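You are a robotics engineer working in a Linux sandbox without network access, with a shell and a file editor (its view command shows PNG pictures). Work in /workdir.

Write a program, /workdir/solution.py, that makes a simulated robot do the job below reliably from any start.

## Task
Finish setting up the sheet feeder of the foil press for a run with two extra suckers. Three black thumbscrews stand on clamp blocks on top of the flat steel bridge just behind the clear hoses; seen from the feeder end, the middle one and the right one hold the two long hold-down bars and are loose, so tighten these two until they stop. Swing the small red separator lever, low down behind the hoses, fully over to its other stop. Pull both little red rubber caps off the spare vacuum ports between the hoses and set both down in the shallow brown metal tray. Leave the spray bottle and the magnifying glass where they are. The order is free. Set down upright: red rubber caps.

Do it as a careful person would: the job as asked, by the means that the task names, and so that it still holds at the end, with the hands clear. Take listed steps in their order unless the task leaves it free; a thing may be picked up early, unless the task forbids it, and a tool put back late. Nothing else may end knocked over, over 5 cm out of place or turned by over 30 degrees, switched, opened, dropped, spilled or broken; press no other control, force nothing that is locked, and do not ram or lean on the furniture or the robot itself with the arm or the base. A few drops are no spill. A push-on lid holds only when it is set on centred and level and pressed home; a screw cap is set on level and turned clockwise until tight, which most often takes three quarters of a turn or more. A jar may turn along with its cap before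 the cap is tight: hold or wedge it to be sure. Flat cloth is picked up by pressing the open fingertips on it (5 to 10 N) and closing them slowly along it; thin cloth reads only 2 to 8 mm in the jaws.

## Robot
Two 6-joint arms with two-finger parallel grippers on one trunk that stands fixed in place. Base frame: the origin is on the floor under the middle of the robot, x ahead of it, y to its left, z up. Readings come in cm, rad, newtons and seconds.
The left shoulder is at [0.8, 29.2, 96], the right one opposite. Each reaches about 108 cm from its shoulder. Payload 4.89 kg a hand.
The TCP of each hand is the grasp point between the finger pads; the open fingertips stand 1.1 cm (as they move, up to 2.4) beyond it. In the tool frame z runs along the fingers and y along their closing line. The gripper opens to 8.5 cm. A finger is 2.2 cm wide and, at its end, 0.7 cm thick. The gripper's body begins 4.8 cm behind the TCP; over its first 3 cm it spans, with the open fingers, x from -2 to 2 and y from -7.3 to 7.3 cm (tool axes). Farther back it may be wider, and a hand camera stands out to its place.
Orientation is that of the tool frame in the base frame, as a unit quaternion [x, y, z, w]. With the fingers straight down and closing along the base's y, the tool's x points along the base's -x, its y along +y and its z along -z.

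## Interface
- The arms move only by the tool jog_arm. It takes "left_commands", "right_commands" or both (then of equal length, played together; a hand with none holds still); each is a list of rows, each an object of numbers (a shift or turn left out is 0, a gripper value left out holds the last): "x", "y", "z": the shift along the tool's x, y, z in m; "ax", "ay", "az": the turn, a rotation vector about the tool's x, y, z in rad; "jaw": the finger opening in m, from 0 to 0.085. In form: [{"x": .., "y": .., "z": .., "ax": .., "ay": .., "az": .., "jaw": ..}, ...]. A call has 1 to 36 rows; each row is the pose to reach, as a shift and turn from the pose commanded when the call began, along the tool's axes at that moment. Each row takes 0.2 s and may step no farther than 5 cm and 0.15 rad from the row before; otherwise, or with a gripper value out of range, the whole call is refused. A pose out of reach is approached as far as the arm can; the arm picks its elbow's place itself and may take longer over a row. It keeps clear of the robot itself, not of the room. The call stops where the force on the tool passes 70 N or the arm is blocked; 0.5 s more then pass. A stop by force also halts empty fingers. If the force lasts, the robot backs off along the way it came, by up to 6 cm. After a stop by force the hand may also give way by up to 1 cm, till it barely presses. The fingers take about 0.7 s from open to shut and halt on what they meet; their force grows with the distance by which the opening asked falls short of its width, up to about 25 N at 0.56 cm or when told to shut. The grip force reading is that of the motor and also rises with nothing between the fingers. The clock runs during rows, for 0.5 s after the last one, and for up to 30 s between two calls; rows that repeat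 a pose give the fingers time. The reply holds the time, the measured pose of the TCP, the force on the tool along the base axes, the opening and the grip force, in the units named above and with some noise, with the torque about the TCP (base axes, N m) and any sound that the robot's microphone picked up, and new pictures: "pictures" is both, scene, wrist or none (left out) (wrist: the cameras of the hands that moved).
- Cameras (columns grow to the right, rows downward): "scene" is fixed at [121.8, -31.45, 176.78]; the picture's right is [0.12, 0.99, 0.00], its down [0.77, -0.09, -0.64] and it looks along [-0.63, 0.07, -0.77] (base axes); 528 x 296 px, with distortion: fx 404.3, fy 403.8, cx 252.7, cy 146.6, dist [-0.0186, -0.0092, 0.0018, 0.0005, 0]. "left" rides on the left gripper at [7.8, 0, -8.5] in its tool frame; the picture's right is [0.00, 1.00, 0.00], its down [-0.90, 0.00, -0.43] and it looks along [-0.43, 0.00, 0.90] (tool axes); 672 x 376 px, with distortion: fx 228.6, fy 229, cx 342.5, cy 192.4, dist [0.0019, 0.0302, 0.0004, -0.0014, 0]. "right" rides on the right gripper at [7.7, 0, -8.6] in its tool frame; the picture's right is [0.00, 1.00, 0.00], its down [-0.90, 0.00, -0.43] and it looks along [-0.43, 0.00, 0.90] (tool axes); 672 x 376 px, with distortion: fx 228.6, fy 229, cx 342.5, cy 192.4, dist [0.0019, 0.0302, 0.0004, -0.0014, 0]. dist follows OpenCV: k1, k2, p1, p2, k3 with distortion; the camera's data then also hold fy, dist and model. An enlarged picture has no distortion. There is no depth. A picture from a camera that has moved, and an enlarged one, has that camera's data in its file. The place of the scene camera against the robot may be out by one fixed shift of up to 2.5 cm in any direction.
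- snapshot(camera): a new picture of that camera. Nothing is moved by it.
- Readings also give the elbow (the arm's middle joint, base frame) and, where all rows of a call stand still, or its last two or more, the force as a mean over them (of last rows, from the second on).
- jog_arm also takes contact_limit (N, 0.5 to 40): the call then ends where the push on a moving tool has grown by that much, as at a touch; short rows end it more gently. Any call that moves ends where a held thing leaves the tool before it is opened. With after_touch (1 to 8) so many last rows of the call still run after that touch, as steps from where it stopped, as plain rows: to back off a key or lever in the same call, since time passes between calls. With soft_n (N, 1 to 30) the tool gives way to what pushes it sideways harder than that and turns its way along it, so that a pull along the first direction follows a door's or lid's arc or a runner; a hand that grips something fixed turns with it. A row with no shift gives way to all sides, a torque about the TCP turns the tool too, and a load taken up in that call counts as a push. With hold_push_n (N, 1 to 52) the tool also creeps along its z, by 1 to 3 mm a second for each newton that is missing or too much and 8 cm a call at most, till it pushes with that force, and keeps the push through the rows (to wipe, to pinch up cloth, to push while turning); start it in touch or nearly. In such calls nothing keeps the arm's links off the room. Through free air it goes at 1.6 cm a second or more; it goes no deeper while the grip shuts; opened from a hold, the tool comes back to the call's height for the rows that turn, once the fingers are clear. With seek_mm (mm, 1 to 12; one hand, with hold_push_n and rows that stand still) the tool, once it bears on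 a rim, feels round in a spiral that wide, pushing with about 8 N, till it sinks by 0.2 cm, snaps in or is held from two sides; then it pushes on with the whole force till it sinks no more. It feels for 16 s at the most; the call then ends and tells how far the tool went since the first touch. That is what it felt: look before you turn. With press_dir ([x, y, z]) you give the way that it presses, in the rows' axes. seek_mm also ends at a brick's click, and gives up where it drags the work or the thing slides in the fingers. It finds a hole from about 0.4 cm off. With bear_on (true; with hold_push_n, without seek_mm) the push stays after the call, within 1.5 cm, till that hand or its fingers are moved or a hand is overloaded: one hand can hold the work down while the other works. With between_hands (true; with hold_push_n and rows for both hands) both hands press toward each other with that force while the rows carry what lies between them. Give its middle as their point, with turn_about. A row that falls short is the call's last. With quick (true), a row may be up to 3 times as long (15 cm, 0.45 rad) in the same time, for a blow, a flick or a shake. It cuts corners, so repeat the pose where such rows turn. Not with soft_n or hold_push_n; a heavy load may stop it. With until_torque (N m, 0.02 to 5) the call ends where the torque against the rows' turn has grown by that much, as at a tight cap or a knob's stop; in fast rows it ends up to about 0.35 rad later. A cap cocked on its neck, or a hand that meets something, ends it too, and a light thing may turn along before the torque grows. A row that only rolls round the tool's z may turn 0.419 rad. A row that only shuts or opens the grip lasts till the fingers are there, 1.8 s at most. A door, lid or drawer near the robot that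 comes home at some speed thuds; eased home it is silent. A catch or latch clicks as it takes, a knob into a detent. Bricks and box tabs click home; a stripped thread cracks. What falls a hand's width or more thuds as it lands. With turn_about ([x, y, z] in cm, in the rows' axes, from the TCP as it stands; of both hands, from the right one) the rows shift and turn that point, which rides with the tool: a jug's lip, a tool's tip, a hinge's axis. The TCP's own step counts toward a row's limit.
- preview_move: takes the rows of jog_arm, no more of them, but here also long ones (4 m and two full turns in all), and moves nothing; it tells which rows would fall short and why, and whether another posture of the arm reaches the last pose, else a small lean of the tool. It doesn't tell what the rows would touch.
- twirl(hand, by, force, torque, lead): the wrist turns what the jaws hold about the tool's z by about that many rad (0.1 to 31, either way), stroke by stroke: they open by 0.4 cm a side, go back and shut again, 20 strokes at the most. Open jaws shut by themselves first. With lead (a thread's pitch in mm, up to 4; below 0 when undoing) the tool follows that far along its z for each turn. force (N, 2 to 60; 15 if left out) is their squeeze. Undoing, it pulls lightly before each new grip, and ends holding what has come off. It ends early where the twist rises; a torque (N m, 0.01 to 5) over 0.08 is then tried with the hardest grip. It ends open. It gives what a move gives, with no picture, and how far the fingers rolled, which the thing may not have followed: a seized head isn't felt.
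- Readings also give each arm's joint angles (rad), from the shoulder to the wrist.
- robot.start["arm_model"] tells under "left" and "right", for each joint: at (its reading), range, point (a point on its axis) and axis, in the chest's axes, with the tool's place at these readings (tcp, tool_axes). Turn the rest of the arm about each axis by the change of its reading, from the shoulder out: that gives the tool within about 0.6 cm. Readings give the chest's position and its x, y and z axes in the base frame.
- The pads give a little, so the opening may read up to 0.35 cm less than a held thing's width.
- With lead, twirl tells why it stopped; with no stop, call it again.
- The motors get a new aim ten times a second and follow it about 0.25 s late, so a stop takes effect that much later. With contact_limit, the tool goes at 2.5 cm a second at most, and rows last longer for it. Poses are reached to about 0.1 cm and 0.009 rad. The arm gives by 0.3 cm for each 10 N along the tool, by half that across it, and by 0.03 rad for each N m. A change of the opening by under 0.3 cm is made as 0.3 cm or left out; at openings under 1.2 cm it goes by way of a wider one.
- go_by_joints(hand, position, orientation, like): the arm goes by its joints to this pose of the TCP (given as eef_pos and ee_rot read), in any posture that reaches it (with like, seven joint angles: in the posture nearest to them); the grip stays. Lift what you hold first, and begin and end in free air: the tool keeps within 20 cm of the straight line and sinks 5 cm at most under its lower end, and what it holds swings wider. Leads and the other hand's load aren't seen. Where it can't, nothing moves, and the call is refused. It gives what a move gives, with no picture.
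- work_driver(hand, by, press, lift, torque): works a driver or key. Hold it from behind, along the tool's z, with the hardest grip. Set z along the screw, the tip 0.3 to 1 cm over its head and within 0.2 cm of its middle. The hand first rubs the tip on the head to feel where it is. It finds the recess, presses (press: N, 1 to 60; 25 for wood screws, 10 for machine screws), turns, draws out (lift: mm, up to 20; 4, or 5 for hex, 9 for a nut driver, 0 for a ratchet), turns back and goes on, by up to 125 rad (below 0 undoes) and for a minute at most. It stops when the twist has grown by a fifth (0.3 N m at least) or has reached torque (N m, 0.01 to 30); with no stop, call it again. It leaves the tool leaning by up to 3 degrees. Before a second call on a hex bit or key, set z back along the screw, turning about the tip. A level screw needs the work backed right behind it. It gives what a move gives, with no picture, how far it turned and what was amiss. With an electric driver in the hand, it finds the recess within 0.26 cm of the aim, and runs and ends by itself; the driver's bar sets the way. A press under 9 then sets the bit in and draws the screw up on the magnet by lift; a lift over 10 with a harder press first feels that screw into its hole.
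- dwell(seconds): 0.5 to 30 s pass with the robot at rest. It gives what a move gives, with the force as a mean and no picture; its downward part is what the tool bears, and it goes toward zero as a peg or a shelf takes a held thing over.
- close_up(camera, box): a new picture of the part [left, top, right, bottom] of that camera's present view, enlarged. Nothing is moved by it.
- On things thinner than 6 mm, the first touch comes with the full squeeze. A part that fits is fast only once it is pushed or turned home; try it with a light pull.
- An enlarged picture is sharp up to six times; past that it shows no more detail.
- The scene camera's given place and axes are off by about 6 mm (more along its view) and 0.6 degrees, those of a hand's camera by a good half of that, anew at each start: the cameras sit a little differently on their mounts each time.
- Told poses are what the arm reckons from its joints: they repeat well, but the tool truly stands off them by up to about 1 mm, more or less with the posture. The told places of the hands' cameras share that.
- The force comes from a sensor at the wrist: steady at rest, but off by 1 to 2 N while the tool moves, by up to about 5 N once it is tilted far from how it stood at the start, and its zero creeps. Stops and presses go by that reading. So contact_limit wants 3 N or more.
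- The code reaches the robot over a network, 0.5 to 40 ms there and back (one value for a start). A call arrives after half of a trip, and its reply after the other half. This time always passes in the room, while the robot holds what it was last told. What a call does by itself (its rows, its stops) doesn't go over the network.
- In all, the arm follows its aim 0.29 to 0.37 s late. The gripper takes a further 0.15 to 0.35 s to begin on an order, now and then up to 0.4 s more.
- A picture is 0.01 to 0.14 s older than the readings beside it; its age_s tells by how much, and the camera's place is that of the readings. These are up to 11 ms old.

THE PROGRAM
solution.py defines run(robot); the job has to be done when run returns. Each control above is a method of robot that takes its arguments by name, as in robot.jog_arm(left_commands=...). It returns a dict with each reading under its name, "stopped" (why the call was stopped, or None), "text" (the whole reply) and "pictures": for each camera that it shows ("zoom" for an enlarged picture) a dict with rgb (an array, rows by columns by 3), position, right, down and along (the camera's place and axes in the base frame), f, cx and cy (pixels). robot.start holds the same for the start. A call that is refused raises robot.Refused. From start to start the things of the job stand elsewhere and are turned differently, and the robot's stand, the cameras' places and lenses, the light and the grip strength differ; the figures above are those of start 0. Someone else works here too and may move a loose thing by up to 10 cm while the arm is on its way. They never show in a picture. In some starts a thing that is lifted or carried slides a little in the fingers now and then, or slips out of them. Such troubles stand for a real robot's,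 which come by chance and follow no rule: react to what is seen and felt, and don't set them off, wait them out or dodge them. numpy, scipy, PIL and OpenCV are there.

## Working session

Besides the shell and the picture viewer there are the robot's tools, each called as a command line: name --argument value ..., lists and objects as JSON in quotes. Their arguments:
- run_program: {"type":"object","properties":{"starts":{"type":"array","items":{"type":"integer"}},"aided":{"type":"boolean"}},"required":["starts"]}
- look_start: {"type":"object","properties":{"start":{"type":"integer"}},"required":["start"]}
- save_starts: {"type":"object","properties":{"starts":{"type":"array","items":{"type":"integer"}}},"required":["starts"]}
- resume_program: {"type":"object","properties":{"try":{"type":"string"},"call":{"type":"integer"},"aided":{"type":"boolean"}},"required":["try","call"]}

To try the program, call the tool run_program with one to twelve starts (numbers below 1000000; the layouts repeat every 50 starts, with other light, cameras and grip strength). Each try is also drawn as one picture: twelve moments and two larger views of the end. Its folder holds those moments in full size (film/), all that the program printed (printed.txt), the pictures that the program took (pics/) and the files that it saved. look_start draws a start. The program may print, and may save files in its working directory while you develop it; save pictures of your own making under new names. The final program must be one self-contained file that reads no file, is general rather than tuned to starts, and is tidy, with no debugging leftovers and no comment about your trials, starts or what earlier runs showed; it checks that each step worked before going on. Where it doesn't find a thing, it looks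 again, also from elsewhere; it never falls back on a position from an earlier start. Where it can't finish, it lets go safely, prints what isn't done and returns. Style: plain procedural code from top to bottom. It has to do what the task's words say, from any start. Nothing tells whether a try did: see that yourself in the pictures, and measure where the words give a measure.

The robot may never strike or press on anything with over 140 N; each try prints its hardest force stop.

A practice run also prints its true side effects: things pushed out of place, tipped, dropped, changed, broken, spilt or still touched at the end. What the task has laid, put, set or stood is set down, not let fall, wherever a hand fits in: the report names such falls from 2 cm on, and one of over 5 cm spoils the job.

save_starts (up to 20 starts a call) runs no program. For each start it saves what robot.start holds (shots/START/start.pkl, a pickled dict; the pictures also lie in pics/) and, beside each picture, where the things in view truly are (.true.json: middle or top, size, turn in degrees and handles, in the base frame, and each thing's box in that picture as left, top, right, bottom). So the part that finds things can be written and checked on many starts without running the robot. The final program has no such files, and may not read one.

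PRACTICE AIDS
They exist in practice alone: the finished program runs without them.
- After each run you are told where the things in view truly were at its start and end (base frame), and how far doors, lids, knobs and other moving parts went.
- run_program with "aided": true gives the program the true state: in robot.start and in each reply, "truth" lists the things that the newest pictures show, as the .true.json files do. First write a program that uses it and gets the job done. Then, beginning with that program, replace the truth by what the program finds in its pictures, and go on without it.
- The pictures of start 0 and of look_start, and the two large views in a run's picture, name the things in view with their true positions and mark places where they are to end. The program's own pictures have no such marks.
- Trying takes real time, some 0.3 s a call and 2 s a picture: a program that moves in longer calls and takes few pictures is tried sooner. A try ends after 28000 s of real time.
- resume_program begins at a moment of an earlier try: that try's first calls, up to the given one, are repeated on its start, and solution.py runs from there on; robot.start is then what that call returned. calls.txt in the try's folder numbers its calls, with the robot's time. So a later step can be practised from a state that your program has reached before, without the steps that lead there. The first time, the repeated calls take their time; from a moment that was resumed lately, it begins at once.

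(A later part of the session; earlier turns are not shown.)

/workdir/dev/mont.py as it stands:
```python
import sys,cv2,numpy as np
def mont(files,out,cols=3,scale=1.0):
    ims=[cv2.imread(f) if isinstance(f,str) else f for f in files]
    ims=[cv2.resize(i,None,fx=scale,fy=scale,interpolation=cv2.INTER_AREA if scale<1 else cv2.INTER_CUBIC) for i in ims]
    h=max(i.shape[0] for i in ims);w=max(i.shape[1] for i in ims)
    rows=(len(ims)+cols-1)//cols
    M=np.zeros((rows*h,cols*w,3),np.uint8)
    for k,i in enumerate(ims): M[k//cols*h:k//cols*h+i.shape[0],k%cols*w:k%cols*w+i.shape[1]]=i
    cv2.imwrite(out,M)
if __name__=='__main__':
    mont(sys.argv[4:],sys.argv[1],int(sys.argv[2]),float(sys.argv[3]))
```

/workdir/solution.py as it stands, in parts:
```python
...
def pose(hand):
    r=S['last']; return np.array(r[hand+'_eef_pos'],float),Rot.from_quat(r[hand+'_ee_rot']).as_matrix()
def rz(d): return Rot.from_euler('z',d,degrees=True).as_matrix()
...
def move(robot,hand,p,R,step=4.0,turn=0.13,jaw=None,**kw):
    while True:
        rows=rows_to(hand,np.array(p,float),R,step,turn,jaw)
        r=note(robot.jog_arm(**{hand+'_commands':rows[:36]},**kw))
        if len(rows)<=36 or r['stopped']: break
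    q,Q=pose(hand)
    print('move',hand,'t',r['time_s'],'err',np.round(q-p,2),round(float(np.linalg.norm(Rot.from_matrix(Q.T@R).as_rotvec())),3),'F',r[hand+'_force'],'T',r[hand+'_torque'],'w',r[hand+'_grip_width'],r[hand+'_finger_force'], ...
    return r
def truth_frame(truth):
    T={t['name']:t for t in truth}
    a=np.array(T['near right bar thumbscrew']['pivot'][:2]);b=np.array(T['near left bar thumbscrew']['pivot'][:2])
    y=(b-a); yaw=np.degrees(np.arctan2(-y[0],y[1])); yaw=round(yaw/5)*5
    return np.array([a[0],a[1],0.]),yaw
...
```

View /tmp/m4.png

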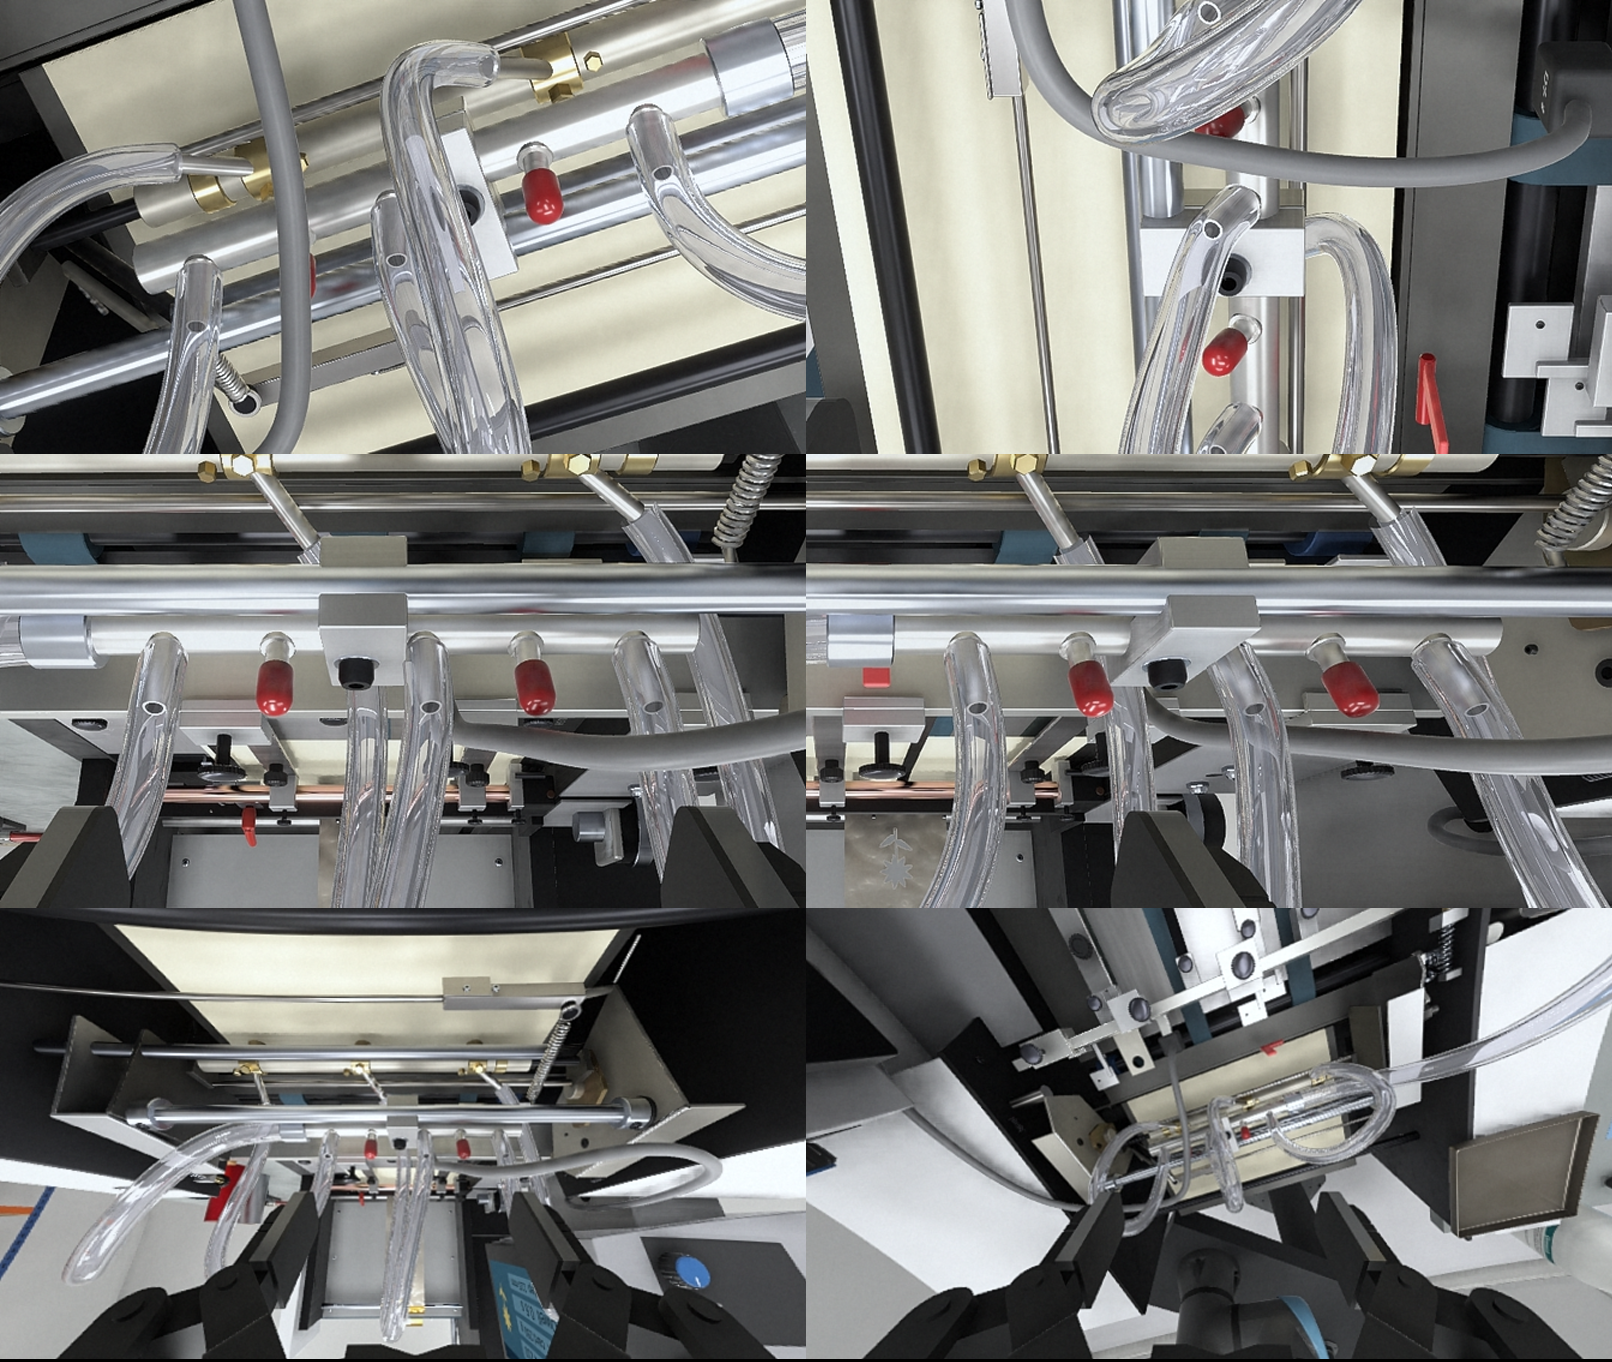

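```bash
cd /workdir; cat > dev/tri.py <<'E'
import json,numpy as np,cv2
from scipy.spatial.transform import Rotation as Rot
RUN='/workdir/runs/005_start1/pics/'; O=np.array([63.03,63.69,0]); F=Rot.from_euler('z',45,degrees=True).as_matrix()
def cam(n):
    c=json.load(open(RUN+n+'.json'))
    c['p']=F.T@(np.array(c['position'])-O); c['R']=F.T@np.array([c['right'],c['down'],c['along']]).T
    return c
def ray(n,u,v,mont=True):
    c=cam(n)
    if mont: u=(u%806+.5)/1.2-.5; v=(v%454+.5)/1.2-.5
    K=np.array([[c['f'],0,c['cx']],[0,c.get('fy',c['f']),c['cy']],[0,0,1]])
    x=cv2.undistortPoints(np.array([[[u,v]]],float),K,np.array(c.get('dist',[0]*5),float))[0,0]
    d=c['R']@np.array([x[0],x[1],1]); return c['p'],d/np.linalg.norm(d)
def tri(obs):
    A=np.zeros((3,3));b=np.zeros(3);rs=[ray(*o) for o in obs]
    for p,d in rs: M=np.eye(3)-np.outer(d,d);A+=M;b+=M@p
    x=np.linalg.solve(A,b)
    return np.round(x,2),np.round([np.linalg.norm(np.cross(x-p,d)) for p,d in rs],2)
def onz(n,u,v,z):
    p,d=ray(n,u,v); return np.round(p+d*(z-p[2])/d[2],2)
def line_y(obs):
    A=[];b=[]
    for o in obs:
        p,d=ray(*o); n=np.array([d[2],-d[0]]);n/=np.linalg.norm(n);A.append(n);b.append(n@p[[0,2]])
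    return np.round(np.linalg.lstsq(np.array(A),np.array(b),rcond=None)[0],2)
def curve(n1,pts1,n2,pts2):
    pts2=np.array(pts2,float); t=np.linspace(0,len(pts2)-1,200)
    P=np.c_[np.interp(t,range(len(pts2)),pts2[:,0]),np.interp(t,range(len(pts2)),pts2[:,1])]
    for q in pts1:
        r=[tri([(n1,*q),(n2,*w)]) for w in P]; k=np.argmin([x[1].sum() for x in r]); print('  ',r[k])
if __name__=='__main__':
    print('capR top',tri([('006_zoom',1080,1160),('021_zoom',1240,1016),('039_zoom',274,700),('012_zoom',1079,484),('033_zoom',1220,360),('025_zoom',545,208)]))
    print('capR bottom',tri([('021_zoom',1207,1008),('039_zoom',276,668),('012_zoom',1079,534),('033_zoom',1235,337),('025_zoom',540,175)]))
    print('portR base',tri([('021_zoom',1190,1000),('039_zoom',277,643),('012_zoom',1077,567),('033_zoom',1248,327),('025_zoom',534,153)]))
    print('capL top',tri([('039_zoom',537,699),('041_zoom',1360,701),('016_zoom',411,345)]))
    print('knobR',tri([('009_zoom',220,252),('013_zoom',217,1150),('017_zoom',1188,78)]))
    print('knobL',tri([('009_zoom',605,249),('013_zoom',603,1150),('017_zoom',1240,395)]))
    print('block near R',tri([('006_zoom',1132,1063),('021_zoom',1302,1059),('039_zoom',320,622)]))
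    print('block near L',tri([('006_zoom',1211,1063),('021_zoom',1292,1137),('039_zoom',408,622)]))
    print('block far R',tri([('006_zoom',1134,1206),('021_zoom',1130,1058),('033_zoom',1304,295)]))
    print('screw',tri([('006_zoom',1160,1158),('021_zoom',1210,1094),('039_zoom',355,680)]))
    print('rod',line_y([('039_zoom',100,589),('006_zoom',900,1062),('008_zoom',900,1533)]))
    print('manifold',line_y([('039_zoom',220,632),('006_zoom',1030,1140),('012_zoom',1020,574)]))
    print('cable'); curve('006_zoom',[(1272,1340),(1290,1270),(1320,1210),(1360,1160),(1410,1112),(1470,1075),(1540,1052),(1600,1045)],'039_zoom',[(452,700),(470,728),(520,742),(580,752),(650,756),(720,750),(805,733)])
    print('cable'); curve('021_zoom',[(900,1195),(1000,1220),(1100,1245),(1160,1265),(1220,1290),(1280,1318),(1330,1350)],'006_zoom',[(1272,1340),(1290,1270),(1320,1210),(1360,1160),(1410,1112),(1470,1075),(1540,1052),(1600,1045)])
    print('hoseM'); curve('039_zoom',[(430,707),(425,770),(412,840),(400,900)],'033_zoom',[(1240,205),(1213,230),(1185,300),(1165,380),(1150,450)])
    print('hoseR'); curve('039_zoom',[(152,707),(140,770),(125,840)],'025_zoom',[(650,125),(662,172),(690,225),(740,265),(800,290)])
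    print('hoseL'); curve('039_zoom',[(654,707),(665,760),(680,810)],'025_zoom',[(200,275),(196,326),(185,390),(172,450)])
    print('lever top',tri([('010_zoom',1182,299),('014_zoom',1181,1136),('018_zoom',414,760)]))
    print('lever hub R',tri([('010_zoom',1128,221),('014_zoom',1117,1161),('018_zoom',420,562)]))
    print('housing near inner',tri([('001_left',586,5),('002_left',718,488),('003_left',1251,504)]))
    print('housing near outer',onz('003_left',1389,506,110))
    print('housing far inner',tri([('001_left',532,258),('002_left',590,745),('003_left',1244,738)]))
    print('console corner',tri([('001_left',541,260),('002_left',632,752),('003_left',1250,740)]))
    print('tray corner',tri([('001_left',288,126),('002_left',374,617),('003_left',903,628)]))
E
python3 dev/tri.py
```

```text
capR top (array([-15.57,   4.75,  98.97]), array([0.18, 0.25, 0.28, 0.21, 0.18, 0.37]))
capR bottom (array([-15.11,   4.69,  97.76]), array([0.28, 0.15, 0.36, 0.12, 0.44]))
portR base (array([-14.76,   4.61,  96.93]), array([0.3 , 0.21, 0.47, 0.22, 0.43]))
capL top (array([-15.84,  11.86,  98.76]), array([0.02, 0.03, 0.02]))
knobR (array([9.000e-02, 7.000e-02, 9.769e+01]), array([0.15, 0.19, 0.31]))
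knobL (array([2.000e-02, 1.040e+01, 9.765e+01]), array([0.15, 0.24, 0.35]))
block near R (array([-17.79,   6.25,  97.51]), array([0.21, 0.16, 0.18]))
block near L (array([-17.8 ,   8.41,  97.52]), array([0.22, 0.16, 0.18]))
block far R (array([-13.16,   6.18,  97.99]), array([0.07, 0.05, 0.1 ]))
screw (array([-15.23,   7.02,  98.2 ]), array([0.23, 0.18, 0.19]))
rod [-16.89  96.02]
manifold [-14.33  96.19]
cable
   (array([-6.9 , 10.39, 96.15]), array([0., 0.]))
   (array([-11.32,  10.64,  98.38]), array([0.01, 0.01]))
   (array([-14.05,  11.28,  99.37]), array([0.01, 0.01]))
   (array([-16.1 ,  12.16, 100.13]), array([0.01, 0.01]))
   (array([-17.84,  13.22, 100.69]), array([0., 0.]))
   (array([-18.99,  14.54, 100.92]), array([0.01, 0.01]))
   (array([-19.52,  16.21, 100.74]), array([0.01, 0.01]))
   (array([-19.48,  17.31, 100.6 ]), array([0.42, 0.42]))
cable
   (array([-6.59, 14.34, 85.36]), array([0., 0.]))
   (array([-10.24,  13.  ,  91.95]), array([0., 0.]))
   (array([-12.06,   9.92, 102.1 ]), array([0., 0.]))
   (array([-14.36,  11.9 ,  98.63]), array([0., 0.]))
   (array([-15.81,  12.17,  99.77]), array([0., 0.]))
   (array([-17.14,  12.46, 100.96]), array([0., 0.]))
   (array([-18.37,  13.11, 101.55]), array([0., 0.]))
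hoseM
   (array([-15.15,   9.05,  98.76]), array([0., 0.]))
   (array([-15.74,   8.86, 100.64]), array([0., 0.]))
   (array([-16.11,   8.5 , 102.46]), array([0.01, 0.01]))
   (array([-16.28,   8.19, 103.89]), array([0.01, 0.01]))
hoseR
   (array([-14.99,   1.33,  98.71]), array([0., 0.]))
   (array([-15.67,   1.41, 100.62]), array([0., 0.]))
   (array([-15.9 ,   1.31, 102.44]), array([0.01, 0.01]))
hoseL
   (array([-16.29,  14.81,  99.1 ]), array([0., 0.]))
   (array([-16.54,  14.83, 100.55]), array([0., 0.]))
   (array([-16.85,  14.93, 101.84]), array([0., 0.]))
lever top (array([-8.45, -0.62, 96.13]), array([0.17, 0.23, 0.39]))
lever hub R (array([-8.44, -2.81, 91.55]), array([0.13, 0.27, 0.39]))
housing near inner (array([-39.09,  29.53,  98.78]), array([0.16, 0.07, 0.21]))
housing near outer [-37.46  43.23 110.  ]
housing far inner (array([ 8.49, 33.59, 90.38]), array([1.3 , 0.81, 0.76]))
console corner (array([ -0.35,  29.51, 103.79]), array([0.19, 0.11, 0.16]))
tray corner (array([-23.68, -15.9 ,  99.41]), array([0.04, 0.03, 0.03]))
```

```bash
cd /workdir; cat > dev/t2.py <<'E'
from tri import *
print('black rod',line_y([('001_left',420,103),('002_left',500,589),('004_left',400,1057),('007_left',400,1378)]))
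print('thin rod',line_y([('001_left',370,130),('002_left',450,615),('004_left',330,1096),('007_left',330,1437),('037_left',300,995)]))
print('rod2',line_y([('004_left',400,1126),('007_left',350,1478),('037_left',300,1052)]))
print('pit near edge',line_y([('001_left',420,45),('002_left',480,522),('004_left',400,967)]))
print('card near edge',line_y([('001_left',420,85),('002_left',480,568),('004_left',400,1028)]))
print('tray corner2',tri([('001_left',270,26),('002_left',368,520),('004_left',97,934)]))
print('right housing near inner',tri([('002_left',352,500),('001_left',262,10)]))
print('housing near outer',tri([('003_left',1389,506),('001_left',700,5)]),onz('003_left',1389,506,98.8))
print('console top',tri([('001_left',657,251),('002_left',775,752),('003_left',1344,716)]))
print('hose M top',tri([('001_left',421,208),('004_left',393,1255),('002_left',523,700)]))
print('hose R top',tri([('007_left',222,1560),('001_left',345,205),('002_left',435,700)]))
print('hose L top',tri([('007_left',555,1562),('001_left',495,205),('002_left',603,700)]))
print('main top',tri([('007_left',52,1622),('001_left',265,232),('004_left',117,1283),('002_left',345,728)]))
print('cam box')
E
cd dev; python3 t2.py; cd ../runs/005_start1; python3 ../../dev/mont.py /tmp/m.png 2 1.4 $(ls film/*.png | sed -n '5p;6p;10p;11p'); ls film
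```

```text
black rod [-27.15  91.83]
thin rod [-22.12  90.24]
rod2 [-17.89  91.21]
pit near edge [-39.02  71.96]
card near edge [-30.29  86.98]
tray corner2 (array([-36.94, -15.79,  99.39]), array([0.14, 0.1 , 0.05]))
right housing near inner (array([-40.02, -18.87,  93.46]), array([0.03, 0.03]))
housing near outer (array([-31.01,  11.8 , 142.23]), array([2.28, 2.28])) [-39.05  53.46  98.8 ]
console top (array([ -2.92,  48.72, 105.1 ]), array([0.2 , 0.66, 0.55]))
hose M top (array([-13.01,   6.32, 108.79]), array([0.36, 0.27, 0.57]))
hose R top (array([-12.75,  -6.22, 107.04]), array([0.29, 0.4 , 0.18]))
hose L top (array([-13.3 ,  17.71, 108.56]), array([0.06, 0.24, 0.19]))
main top (array([ -7.69, -20.37, 106.89]), array([0.11, 0.44, 0.15, 0.21]))
cam box
00_0s.png
01_2s.png
02_2s.png
03_7s.png
04_14s.png
05_14s.png
06_22s.png
07_22s.png
08_27s.png
09_33s.png
10_33s.png
11_36s.png
```

View /tmp/m.png

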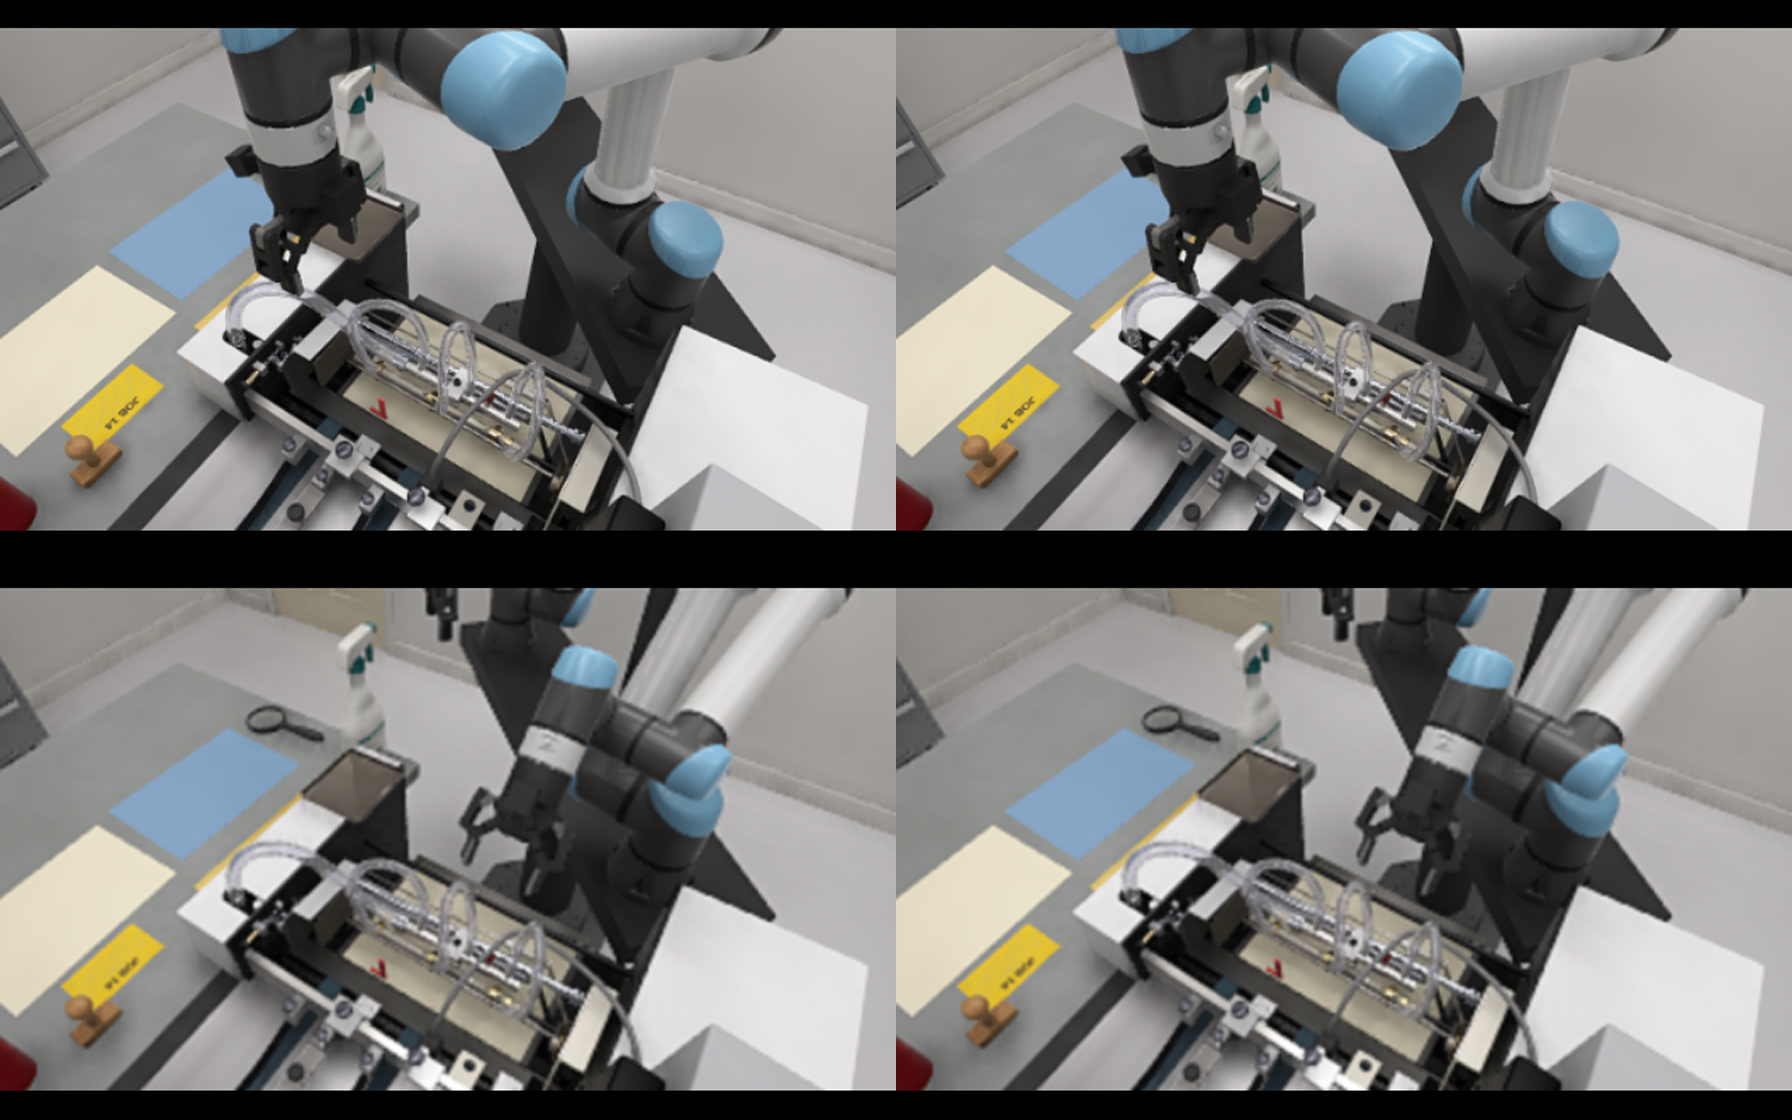

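```bash
cd /workdir; cat > dev/lib1.py <<'E'
import numpy as np, cv2, pickle
from scipy.spatial.transform import Rotation as Rot
S={'cmd':{}}
def note(r):
    S['last']=r; return r
def pose(hand):
    r=S['last']; return np.array(r[hand+'_eef_pos'],float),Rot.from_quat(r[hand+'_ee_rot']).as_matrix()
def cmd(hand):
    return S['cmd'].get(hand) or pose(hand)
def rz(d): return Rot.from_euler('z',d,degrees=True).as_matrix()
def ry(d): return Rot.from_euler('y',d,degrees=True).as_matrix()
def rx(d): return Rot.from_euler('x',d,degrees=True).as_matrix()
DOWN=np.diag([-1.,1,-1])
def W(p): return S['o']+S['F']@np.array(p,float)
def L(p): return S['F'].T@(np.array(p,float)-S['o'])
def path(robot,hand,way,step=4.0,turn=0.13,jaw=None,tag='',**kw):
    """way: list of (p,R) in press frame"""
    ps=[cmd(hand)]
    for p,R in way:
        p=W(p);R=S['F']@R;p0,R0=ps[-1]; w=Rot.from_matrix(R0.T@R).as_rotvec()
        n=max(1,int(np.ceil(max(np.linalg.norm(p-p0)/step,np.linalg.norm(w)/turn))))
        ps+=[(p0+(p-p0)*k/n,R0@Rot.from_rotvec(w*k/n).as_matrix()) for k in range(1,n+1)]
    ps=ps[1:]
    while ps:
        part,ps=ps[:36],ps[36:]; p0,R0=cmd(hand); rows=[]
        for p,R in part:
            r=dict(zip(('x','y','z','ax','ay','az'),map(float,np.r_[R0.T@(p-p0)/100,Rot.from_matrix(R0.T@R).as_rotvec()])))
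            if jaw is not None: r['jaw']=jaw/100
            rows.append(r)
        r=note(robot.jog_arm(**{hand+'_commands':rows},**kw))
        S['cmd'][hand]=part[-1]
        if r['stopped'] or 'out of reach' in r['text']: S['cmd'][hand]=None; break
    report(hand,tag,part[-1]); return r
def report(hand,tag,goal=None):
    r=S['last'];q,Q=pose(hand); p,R=goal or cmd(hand); F=S['F']
    extra=[l for l in r['text'].split('\n') if not l.startswith(('time_s','left_','right_','chest','left joints','right joints','pictures'))]
    print(f"{tag:8s}t{r['time_s']} at",np.round(L(q),2),'err',np.round(F.T@(q-p),2),np.round(F.T@Rot.from_matrix(Q@R.T).as_rotvec(),3),'F',np.round(F.T@r[hand+'_force'],1),'T',np.round(F.T@r[hand+'_torque'],2),'w',r[hand+'_grip_width'],r[hand+'_finger_force'],r['stopped'] or '',*extra)
def move(robot,hand,p,R,**kw): return path(robot,hand,[(p,R)],**kw)
def grip(robot,hand,w,n=1,**kw):
    r=note(robot.jog_arm(**{hand+'_commands':[{'jaw':w/100}]*n},**kw)); report(hand,'grip'); return r
def zoom(robot,pic,cam,q,half):
    d=W(q)-pic['position']; z=d@pic['along']; H,Wd=pic['rgb'].shape[:2]
    u=pic['cx']+pic['f']*(d@pic['right'])/z; v=pic['cy']+pic['f']*(d@pic['down'])/z; w=pic['f']*half/z
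    b=[max(0,u-w),max(0,v-w*.56),min(Wd,u+w),min(H,v+w*.56)]
    try: return robot.close_up(camera=cam,box=[int(x) for x in b])['pictures']['zoom']
    except robot.Refused as e: print(e)
def show(r,*names):
    for t in r.get('truth') or []:
        if any(n in t['name'] for n in names):
            print('      *',t['name'],np.round(L(t.get('centre',t.get('top'))),1),{k:t[k] for k in('tilt','now','yaw') if k in t})
def setup(robot):
    note(robot.start)
    T={t['name']:t for t in robot.start['truth']}
    a=np.array(T['near right bar thumbscrew']['pivot'][:2]);b=np.array(T['near left bar thumbscrew']['pivot'][:2])
    y=(b-a); yaw=np.degrees(np.arctan2(-y[0],y[1])); yaw=round(yaw/5)*5
    S['o']=np.array([a[0],a[1],0.]);S['F']=rz(yaw)
E
cat > dev/e3.py <<'E'
def cap_tcp(c,Rcap,phi,s=-0.3,h=0.2):
    R=Rcap@ry(-phi)@DOWN
    corner=c+Rcap@np.array([s,0,-0.7+h])
    return corner-1.1*R[:,0]-2.4*R[:,2],R
def run(robot):
    setup(robot); h='left'; sc=robot.start['pictures']['scene']
    Rc=ry(-21); phi=30
    for cy,ty in((4.75,-21.5),(11.9,-18.8)):
        c=np.array([-15.6,cy,98.2])
        p,R=cap_tcp(c,Rc,phi)
        path(robot,h,[([-25,cy,116],ry(-20)@DOWN),(p-6*R[:,2],R)],jaw=2.0,tag='pre')
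        note(robot.dwell(seconds=1)); report(h,'dwell')
        for d in (3,2,1,0):
            r=move(robot,h,p-d*R[:,2],R,step=0.5,tag=f'd{d}',pictures='wrist' if d in(3,0) else 'none',contact_limit=12)
            if d in (3,0): zoom(robot,r['pictures'][h],h,c,5); show(r,'cap','cable','middle sucker')
        zoom(robot,sc,'scene',c,10)
        r=grip(robot,h,0,pictures='wrist'); pic=r['pictures'][h]; zoom(robot,pic,h,c,5); show(r,'cap')
        for d in (0.4,0.8,1.2,1.6):
            r=move(robot,h,p+d*Rc[:,2],R,step=0.2,tag=f'pull{d}')
        r=robot.snapshot(camera=h); show(r,'cap','cable'); zoom(robot,r['pictures'][h],h,c+1.6*Rc[:,2],5); zoom(robot,sc,'scene',c,10)
        p1=p+1.6*Rc[:,2]
        r=path(robot,h,[(p1+[-3,-0.5,0],R),(p1+[-7,-1,1],R)],step=1,tag='out',pictures='wrist'); show(r,'cap','cable')
        t=np.array([-30.6,ty,99.4+0.7]); q,Q=cap_tcp(t,np.eye(3),phi)
        r=path(robot,h,[(p1+[-10,-3,8],R),(q+[0,0,8],Q),(q+[0,0,1.5],Q)],tag='over',pictures='wrist'); show(r,'cap','tray')
        zoom(robot,r['pictures'][h],h,t+[0,0,1.5],5)
        r=move(robot,h,q+[0,0,-0.5],Q,step=0.1,contact_limit=3,tag='down',pictures='wrist'); show(r,'cap','tray')
        zoom(robot,r['pictures'][h],h,t,5)
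        r=grip(robot,h,2.0,pictures='wrist'); show(r,'cap','tray')
        r=move(robot,h,q+[0,0,6],Q,step=1,tag='up',pictures='wrist'); show(r,'cap','tray')
        zoom(robot,r['pictures'][h],h,t,7)
        move(robot,h,q+[0,8,14],Q)
E
cat dev/lib1.py dev/e3.py > solution.py
```

```text
(no output)
```

run_program --starts '[1]' --aided true

```text
start 1: the program ran to its end; ended at 58 s after 54 calls; force stops 0; side effects: none; picture: runs/006_start1/film.png
truly, at the start (base frame, cm): near left bar thumbscrew middle [55.6, 71.1, 96.8], turned to 60.0 degrees (shut 0.0, open 120.0); red separator lever middle [57.6, 56.9, 92.6], turned to 0.0 degrees (shut 0.0, open 40.0); near right bar thumbscrew middle [63.0, 63.7, 96.9], turned to 60.0 degrees (shut 0.0, open 120.0); right red port cap middle [48.6, 56.1, 98.2], turned -46.0 degrees; shallow parts tray top [56.6, 26.9, 99.4], turned -45.0 degrees; left red port cap middle [43.6, 61.1, 98.2], turned -46.0 degrees; spray bottle middle [52.6, 7.7, 101.5], turned 48.0 degrees; magnifying glass middle [67.9, -5.7, 88.9], turned -40.0 degrees; spray bottle trigger middle [50.1, 5.0, 110.5], turned to -0.0 degrees (shut 0.0, open 20.0); middle sucker hose middle [48.0, 59.0, 102.2]; right sucker hose middle [55.5, 51.4, 101.6]; left sucker hose middle [41.1, 66.0, 101.2]; shallow parts tray middle [56.6, 26.9, 99.7], turned -45.0 degrees; main vacuum hose middle [66.0, 45.6, 101.3]; grey sensor cable middle [40.1, 75.2, 99.1]; sucker carriage middle [48.5, 57.9, 90.2], slid to -0.0 (shut 0.0, open 5.0)
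truly, at the end (base frame, cm): near left bar thumbscrew middle [55.6, 71.1, 96.8], turned to 60.0 degrees (shut 0.0, open 120.0); red separator lever middle [57.6, 56.9, 92.6], turned to 0.0 degrees (shut 0.0, open 40.0); near right bar thumbscrew middle [63.0, 63.7, 96.9], turned to 60.0 degrees (shut 0.0, open 120.0); right red port cap middle [56.6, 26.8, 100.2], turned -42.0 degrees; shallow parts tray top [56.6, 26.9, 99.4], turned -45.0 degrees; left red port cap middle [55.1, 29.0, 100.3], turned -42.0 degrees; spray bottle middle [52.6, 7.7, 101.5], turned 48.0 degrees; magnifying glass middle [67.9, -5.7, 88.9], turned -40.0 degrees; spray bottle trigger middle [50.1, 5.0, 110.5], turned to -0.0 degrees (shut 0.0, open 20.0); shallow parts tray middle [56.6, 26.9, 99.7], turned -45.0 degrees; right sucker hose middle [55.5, 51.4, 101.6]; main vacuum hose middle [66.0, 45.6, 101.3]; middle sucker hose middle [48.0, 59.0, 102.2]; sucker bar middle [49.2, 56.6, 89.8], slid to -0.02 (shut 0.0, open 0.8); blank cream card middle [44.8, 53.3, 87.0], its own corners [[26.9, 56.4, 87.0], [47.9, 35.4, 87.0], [62.7, 50.3, 87.0], [41.7, 71.3, 87.0]], 100% lying open; blank cream card middle [44.8, 53.4, 87.0], its own corners [[26.9, 56.5, 87.0], [47.9, 35.5, 87.0], [62.7, 50.3, 87.0], [41.7, 71.3, 87.0]], 100% lying open
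truly, parts that move: near left bar thumbscrew turns from 0 (shut) to 120 (open) degrees: 60 at the start, 60 to 60 on the way, 60 at the end; red separator lever turns from 0 (shut) to 40 (open) degrees: 0 at the start, 0 to 0 on the way, 0 at the end; near right bar thumbscrew turns from 0 (shut) to 120 (open) degrees: 60 at the start, 60 to 60 on the way, 60 at the end; spray bottle trigger turns from 0 (shut) to 20 (open) degrees: -0 at the start, -0 to -0 on the way, -0 at the end; sucker carriage slides from 0 (shut) to 50 (open) mm: -0 at the start, -0 to -0 on the way, -0 at the end; sucker bar slides from 0 (shut) to 8 (open) mm: -0.2 at the start, -0.2 to -0.2 on the way, -0.2 at the end; sheet gap knob turns from 0 (shut) to 180 (open) degrees: 0 at the start, 0 to 0 on the way, 0 at the end; air blast knob turns from -120 (shut) to 120 (open) degrees: 0 at the start, 0 to 0 on the way, 0 at the end
1.6 100.2] {'tilt': 1, 'yaw': -42.0}
      * left red port cap [-15.9  11.8  99.7] {'tilt': 22, 'yaw': -44.0}
out     t47.7 at [-24.44  10.86 102.53] err [ 0.01 -0.04  0.05] [0.003 0.002 0.002] F [-0.  -0.8  1.3] T [0.02 0.12 0.09] w 1.0 36.7 
      * right red port cap [-30.6 -21.6 100.2] {'tilt': 1, 'yaw': -42.0}
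      * left red port cap [-22.6  10.8 100.6] {'tilt': 22, 'yaw': -44.0}
over    t50.5 at [-31.2  -18.84 103.73] err [-0.06 -0.04  0.  ] [ 0.     0.    -0.002] F [-0.7 -1.1  1.4] T [0.09 0.02 0.08] w 1.0 37.0 
      * right red port cap [-30.6 -21.6 100.2] {'tilt': 1, 'yaw': -42.0}
      * shallow parts tray [-30.5 -21.5  99.4] {'yaw': -45.0}
      * left red port cap [-30.1 -19.  101.3] {'tilt': 5, 'yaw': -42.0}
      * shallow parts tray [-30.5 -21.5  99.7] {'tilt': 1, 'yaw': -45.0}
down    t53.5 at [-31.17 -18.84 102.77] err [-0.02 -0.04  1.04] [ 0.     0.    -0.002] F [-0.  -0.6  1.9] T [0.04 0.09 0.05] w 1.0 36.5 stopped in row 12 (left hand): the force on the tool changed by as much as was asked; the commanded pose now lies on the row's line, as far along as the tool got stopped in row 12 (left hand): the force on the tool changed by as much as was asked; the commanded pose now lies on the row's line, as far along as the tool got
      * right red port cap [-30.6 -21.6 100.2] {'tilt': 1, 'yaw': -42.0}
      * shallow parts tray [-30.5 -21.5  99.4] {'yaw': -45.0}
      * left red port cap [-30.1 -19.  100.3] {'tilt': 5, 'yaw': -42.0}
      * shallow parts tray [-30.5 -21.5  99.7] {'tilt': 1, 'yaw': -45.0}
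grip    t54.8 at [-31.17 -18.84 102.77] err [0. 0. 0.] [0. 0. 0.] F [-0.1 -0.4  1.2] T [0.02 0.08 0.04] w 1.96 0.0 
      * right red port cap [-30.6 -21.6 100.2] {'tilt': 1, 'yaw': -42.0}
      * shallow parts tray [-30.5 -21.5  99.4] {'yaw': -45.0}
      * left red port cap [-30.1 -19.  100.3] {'tilt': 1, 'yaw': -42.0}
      * shallow parts tray [-30.5 -21.5  99.7] {'tilt': 1, 'yaw': -45.0}
up      t56.6 at [-31.13 -18.79 108.15] err [ 0.01  0.01 -0.08] [ 0.     0.    -0.002] F [-0.4  0.   0.6] T [-0.04 -0.01  0.01] w 1.96 0.1 
      * right red port cap [-30.6 -21.6 100.2] {'tilt': 1, 'yaw': -42.0}
      * shallow parts tray [-30.5 -21.5  99.4] {'yaw': -45.0}
      * left red port cap [-30.1 -19.  100.3] {'tilt': 1, 'yaw': -42.0}
      * shallow parts tray [-30.5 -21.5  99.7] {'tilt': 1, 'yaw': -45.0}
        t57.9 at [-31.08 -10.8  116.22] err [ 0.07  0.   -0.01] [-0.002  0.001  0.   ] F [-0.  -1.4  1.2] T [0.14 0.1  0.11] w 1.96 0.0
```

```bash
cd /workdir/runs/006_start1; cut -c1-170 printed.txt | head -110 | grep -v -e 'shallow' -e 'hose'; ls pics/*.png | xargs -n1 basename | tr '\n' ' '
```

```text
pre     t3.1 at [-21.58   4.72 103.82] err [-0.04 -0.03  0.05] [-0.003 -0.001 -0.003] F [-1.1 -0.9  1.5] T [0.04 0.04 0.14] w 2.04 0.1 
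dwell   t4.6 at [-21.56   4.72 103.77] err [-0.02 -0.03  0.  ] [-0.     0.002 -0.001] F [-0.6 -1.2  2. ] T [0.07 0.11 0.19] w 2.04 0.1 
d3      t6.6 at [-19.24   4.73 101.86] err [-0.04 -0.02 -0.02] [-0.002  0.003 -0.003] F [-0.4 -1.3  1.2] T [0.07 0.07 0.16] w 2.04 0.0 
      * right red port cap [-15.6   4.8  98.2] {'tilt': 21, 'yaw': -46.0}
      * left red port cap [-15.6  11.9  98.2] {'tilt': 21, 'yaw': -46.0}
d2      t7.7 at [-18.41   4.78 101.24] err [ 0.02  0.03 -0.01] [-0.     0.002 -0.001] F [-0.6 -0.8  2.1] T [0.03 0.16 0.13] w 2.04 0.1 
d1      t8.9 at [-17.67   4.74 100.57] err [-0.02 -0.01 -0.05] [-0.     0.002 -0.001] F [-0.5 -0.8  2.2] T [0.02 0.18 0.12] w 2.04 0.1 
d0      t10.2 at [-16.91   4.74  99.97] err [-0.04 -0.01 -0.02] [-0.     0.002 -0.001] F [-0.1 -1.3  2.3] T [0.07 0.24 0.16] w 2.04 0.1 
      * right red port cap [-15.6   4.8  98.2] {'tilt': 21, 'yaw': -46.0}
      * left red port cap [-15.6  11.9  98.2] {'tilt': 21, 'yaw': -46.0}
grip    t11.7 at [-16.9    4.74  99.97] err [-0.03 -0.01 -0.02] [-0.     0.002 -0.001] F [-0.1 -0.5  2.1] T [0.04 0.21 0.07] w 1.04 37.2  heard: pop
      * right red port cap [-15.6   4.7  98.2] {'tilt': 22, 'yaw': -42.0}
      * left red port cap [-15.6  11.9  98.2] {'tilt': 21, 'yaw': -46.0}
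pull0.4 t12.7 at [-17.03   4.73 100.34] err [-0.02 -0.02 -0.02] [-0.002  0.003 -0.003] F [-0.6 -0.8  1.8] T [0.04 0.11 0.11] w 1.04 36.7 
pull0.8 t13.9 at [-17.17   4.77 100.69] err [-0.01  0.02 -0.05] [-0.     0.002 -0.001] F [-0.1 -1.1  1. ] T [0.08 0.08 0.12] w 1.04 36.8 
pull1.2 t14.9 at [-17.26   4.7  101.07] err [ 0.04 -0.05 -0.04] [-0.     0.002 -0.001] F [-0.1 -0.6  0.7] T [0.04 0.04 0.07] w 1.04 37.2 
pull1.6 t16.2 at [-17.47   4.69 101.51] err [-0.03 -0.06  0.03] [-0.     0.002 -0.001] F [-0.  -1.4  0.7] T [0.09 0.06 0.14] w 1.04 36.8 
      * right red port cap [-16.1   4.7  99.7] {'tilt': 22, 'yaw': -42.0}
      * left red port cap [-15.6  11.9  98.2] {'tilt': 21, 'yaw': -46.0}
out     t18.7 at [-24.47   3.75 102.47] err [-0.02 -0.   -0.01] [-0.001  0.003 -0.004] F [-0.4 -0.6  1.6] T [0.01 0.13 0.09] w 1.04 36.9 
      * right red port cap [-23.1   3.7 100.7] {'tilt': 22, 'yaw': -42.0}
      * left red port cap [-15.6  11.9  98.2] {'tilt': 21, 'yaw': -46.0}
over    t21.3 at [-31.24 -21.51 103.74] err [-0.09 -0.01  0.01] [-0.003 -0.003 -0.002] F [ 0.2 -0.5  0.6] T [0.04 0.08 0.04] w 1.04 36.9 
      * right red port cap [-30.6 -21.6 101.6] {'tilt': 1, 'yaw': -42.0}
      * left red port cap [-15.6  11.9  98.2] {'tilt': 21, 'yaw': -46.0}
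down    t25.2 at [-31.21 -21.48 102.36] err [-0.06  0.02  0.63] [-0.002 -0.001 -0.002] F [-0.5 -0.9  2. ] T [0.07 0.03 0.08] w 1.04 36.9 stopped in row 17 (left hand): th
      * right red port cap [-30.6 -21.6 100.2] {'tilt': 1, 'yaw': -42.0}
      * left red port cap [-15.6  11.9  98.2] {'tilt': 21, 'yaw': -46.0}
grip    t26.2 at [-31.21 -21.48 102.36] err [0. 0. 0.] [0. 0. 0.] F [-0.1 -0.7  1.7] T [0.07 0.08 0.06] w 2.0 0.1 
      * right red port cap [-30.6 -21.6 100.2] {'tilt': 1, 'yaw': -42.0}
      * left red port cap [-15.6  11.9  98.2] {'tilt': 21, 'yaw': -46.0}
up      t28.0 at [-31.16 -21.54 108.22] err [-0.01 -0.04 -0.01] [ 0.004  0.003 -0.003] F [-0.7 -0.6  1.4] T [0.06 0.01 0.03] w 2.0 0.0 
      * right red port cap [-30.6 -21.6 100.2] {'tilt': 1, 'yaw': -42.0}
      * left red port cap [-15.6  11.9  98.2] {'tilt': 21, 'yaw': -46.0}
        t29.3 at [-31.13 -13.52 116.21] err [ 0.02 -0.02 -0.02] [ 0.002  0.002 -0.003] F [-0.5 -0.1  0.6] T [-0.01 -0.06  0.02] w 2.0 0.1 
pre     t32.3 at [-21.54  11.87 103.9 ] err [-0.   -0.03  0.13] [ 0.001  0.004 -0.003] F [-0.8 -0.8  2.2] T [0.05 0.13 0.11] w 2.0 0.0 
dwell   t33.9 at [-21.55  11.86 103.81] err [-0.01 -0.04  0.04] [ 0.001  0.004 -0.001] F [-0.8 -1.3  2.5] T [0.08 0.19 0.17] w 2.0 0.2 
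d3      t35.9 at [-19.4   11.92 102.05] err [-0.2   0.02  0.17] [0.005 0.011 0.004] F [-10.7   0.8   5.3] T [0.12 0.29 0.34] w 2.04 1.3 
      * right red port cap [-30.6 -21.6 100.2] {'tilt': 1, 'yaw': -42.0}
      * left red port cap [-15.6  11.9  98.2] {'tilt': 21, 'yaw': -46.0}
d2      t37.1 at [-18.77  11.93 101.44] err [-0.35  0.03  0.19] [0.006 0.013 0.004] F [-11.8   1.5   5.4] T [0.13 0.35 0.32] w 2.08 1.6 
d1      t38.4 at [-17.97  11.95 100.82] err [-0.32  0.05  0.2 ] [0.006 0.013 0.004] F [-13.2   2.1   5.9] T [0.12 0.35 0.33] w 2.08 2.1 
d0      t39.4 at [-17.42  11.89 100.12] err [-0.55 -0.01  0.13] [0.005 0.018 0.005] F [-19.6  -1.2   7.4] T [0.18 0.55 0.48] w 2.04 1.0 
      * right red port cap [-30.6 -21.6 100.2] {'tilt': 1, 'yaw': -42.0}
      * left red port cap [-15.6  11.9  98.2] {'tilt': 21, 'yaw': -46.0}
grip    t40.7 at [-17.39  11.97 100.14] err [-0.51  0.07  0.15] [0.005 0.016 0.001] F [-17.8   0.7   6.5] T [0.13 0.5  0.21] w 1.0 36.2 
      * right red port cap [-30.6 -21.6 100.2] {'tilt': 1, 'yaw': -42.0}
      * left red port cap [-15.6  11.9  98.2] {'tilt': 21, 'yaw': -45.0}
pull0.4 t41.7 at [-17.4   11.96 100.36] err [-0.38  0.06 -0.  ] [0.006 0.015 0.006] F [-13.9   2.4   1.6] T [0.14 0.42 0.24] w 1.0 36.8  heard: pop
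pull0.8 t43.0 at [-17.56  11.92 100.74] err [-0.4   0.02  0.  ] [0.004 0.014 0.005] F [-13.1   0.1   2.1] T [0.11 0.31 0.29] w 1.0 36.8 
pull1.2 t44.0 at [-17.68  11.91 101.21] err [-0.38  0.01  0.1 ] [0.005 0.013 0.006] F [-12.4   0.8   3.4] T [0.06 0.38 0.17] w 1.0 36.6 
pull1.6 t45.2 at [-17.78  11.9  101.58] err [-0.34  0.    0.1 ] [0.004 0.01  0.006] F [-11.7   0.8   3.5] T [0.06 0.26 0.19] w 1.0 37.3 
      * right red port cap [-30.6 -21.6 100.2] {'tilt': 1, 'yaw': -42.0}
      * left red port cap [-15.9  11.8  99.7] {'tilt': 22, 'yaw': -44.0}
out     t47.7 at [-24.44  10.86 102.53] err [ 0.01 -0.04  0.05] [0.003 0.002 0.002] F [-0.  -0.8  1.3] T [0.02 0.12 0.09] w 1.0 36.7 
      * right red port cap [-30.6 -21.6 100.2] {'tilt': 1, 'yaw': -42.0}
      * left red port cap [-22.6  10.8 100.6] {'tilt': 22, 'yaw': -44.0}
over    t50.5 at [-31.2  -18.84 103.73] err [-0.06 -0.04  0.  ] [ 0.     0.    -0.002] F [-0.7 -1.1  1.4] T [0.09 0.02 0.08] w 1.0 37.0 
      * right red port cap [-30.6 -21.6 100.2] {'tilt': 1, 'yaw': -42.0}
      * left red port cap [-30.1 -19.  101.3] {'tilt': 5, 'yaw': -42.0}
down    t53.5 at [-31.17 -18.84 102.77] err [-0.02 -0.04  1.04] [ 0.     0.    -0.002] F [-0.  -0.6  1.9] T [0.04 0.09 0.05] w 1.0 36.5 stopped in row 12 (left hand): the
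      * right red port cap [-30.6 -21.6 100.2] {'tilt': 1, 'yaw': -42.0}
      * left red port cap [-30.1 -19.  100.3] {'tilt': 5, 'yaw': -42.0}
grip    t54.8 at [-31.17 -18.84 102.77] err [0. 0. 0.] [0. 0. 0.] F [-0.1 -0.4  1.2] T [0.02 0.08 0.04] w 1.96 0.0 
      * right red port cap [-30.6 -21.6 100.2] {'tilt': 1, 'yaw': -42.0}
      * left red port cap [-30.1 -19.  100.3] {'tilt': 1, 'yaw': -42.0}
up      t56.6 at [-31.13 -18.79 108.15] err [ 0.01  0.01 -0.08] [ 0.     0.    -0.002] F [-0.4  0.   0.6] T [-0.04 -0.01  0.01] w 1.96 0.1 
      * right red port cap [-30.6 -21.6 100.2] {'tilt': 1, 'yaw': -42.0}
      * left red port cap [-30.1 -19.  100.3] {'tilt': 1, 'yaw': -42.0}
        t57.9 at [-31.08 -10.8  116.22] err [ 0.07  0.   -0.01] [-0.002  0.001  0.   ] F [-0.  -1.4  1.2] T [0.14 0.1  0.11] w 1.96 0.0 
000_left.png 000_right.png 000_scene.png 003_left.png 005_zoom.png 008_left.png 009_zoom.png 010_zoom.png 011_left.png 013_zoom.png 018_left.png 019_zoom.png 020_zoom.png 021_left.png 023_left.png 024_zoom.png 025_left.png 027_zoom.png 028_left.png 029_left.png 030_zoom.png 035_left.png 036_zoom.png 040_left.png 041_zoom.png 042_zoom.png 043_left.png 044_zoom.png 050_left.png 051_zoom.png 052_zoom.png 053_left.png 054_left.png 056_zoom.png 057_left.png 058_zoom.png 059_left.png 060_left.png 062_zoom.png 
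```

```bash
cd /workdir/runs/006_start1/pics; python3 ../../../dev/mont.py /tmp/m.png 3 0.8 008_left.png 009_zoom.png 013_zoom.png 035_left.png 036_zoom.png 040_left.png 041_zoom.png 042_zoom.png 044_zoom.png 051_zoom.png 052_zoom.png 053_left.png 056_zoom.png 058_zoom.png 062_zoom.png
```

```text
(no output)
```

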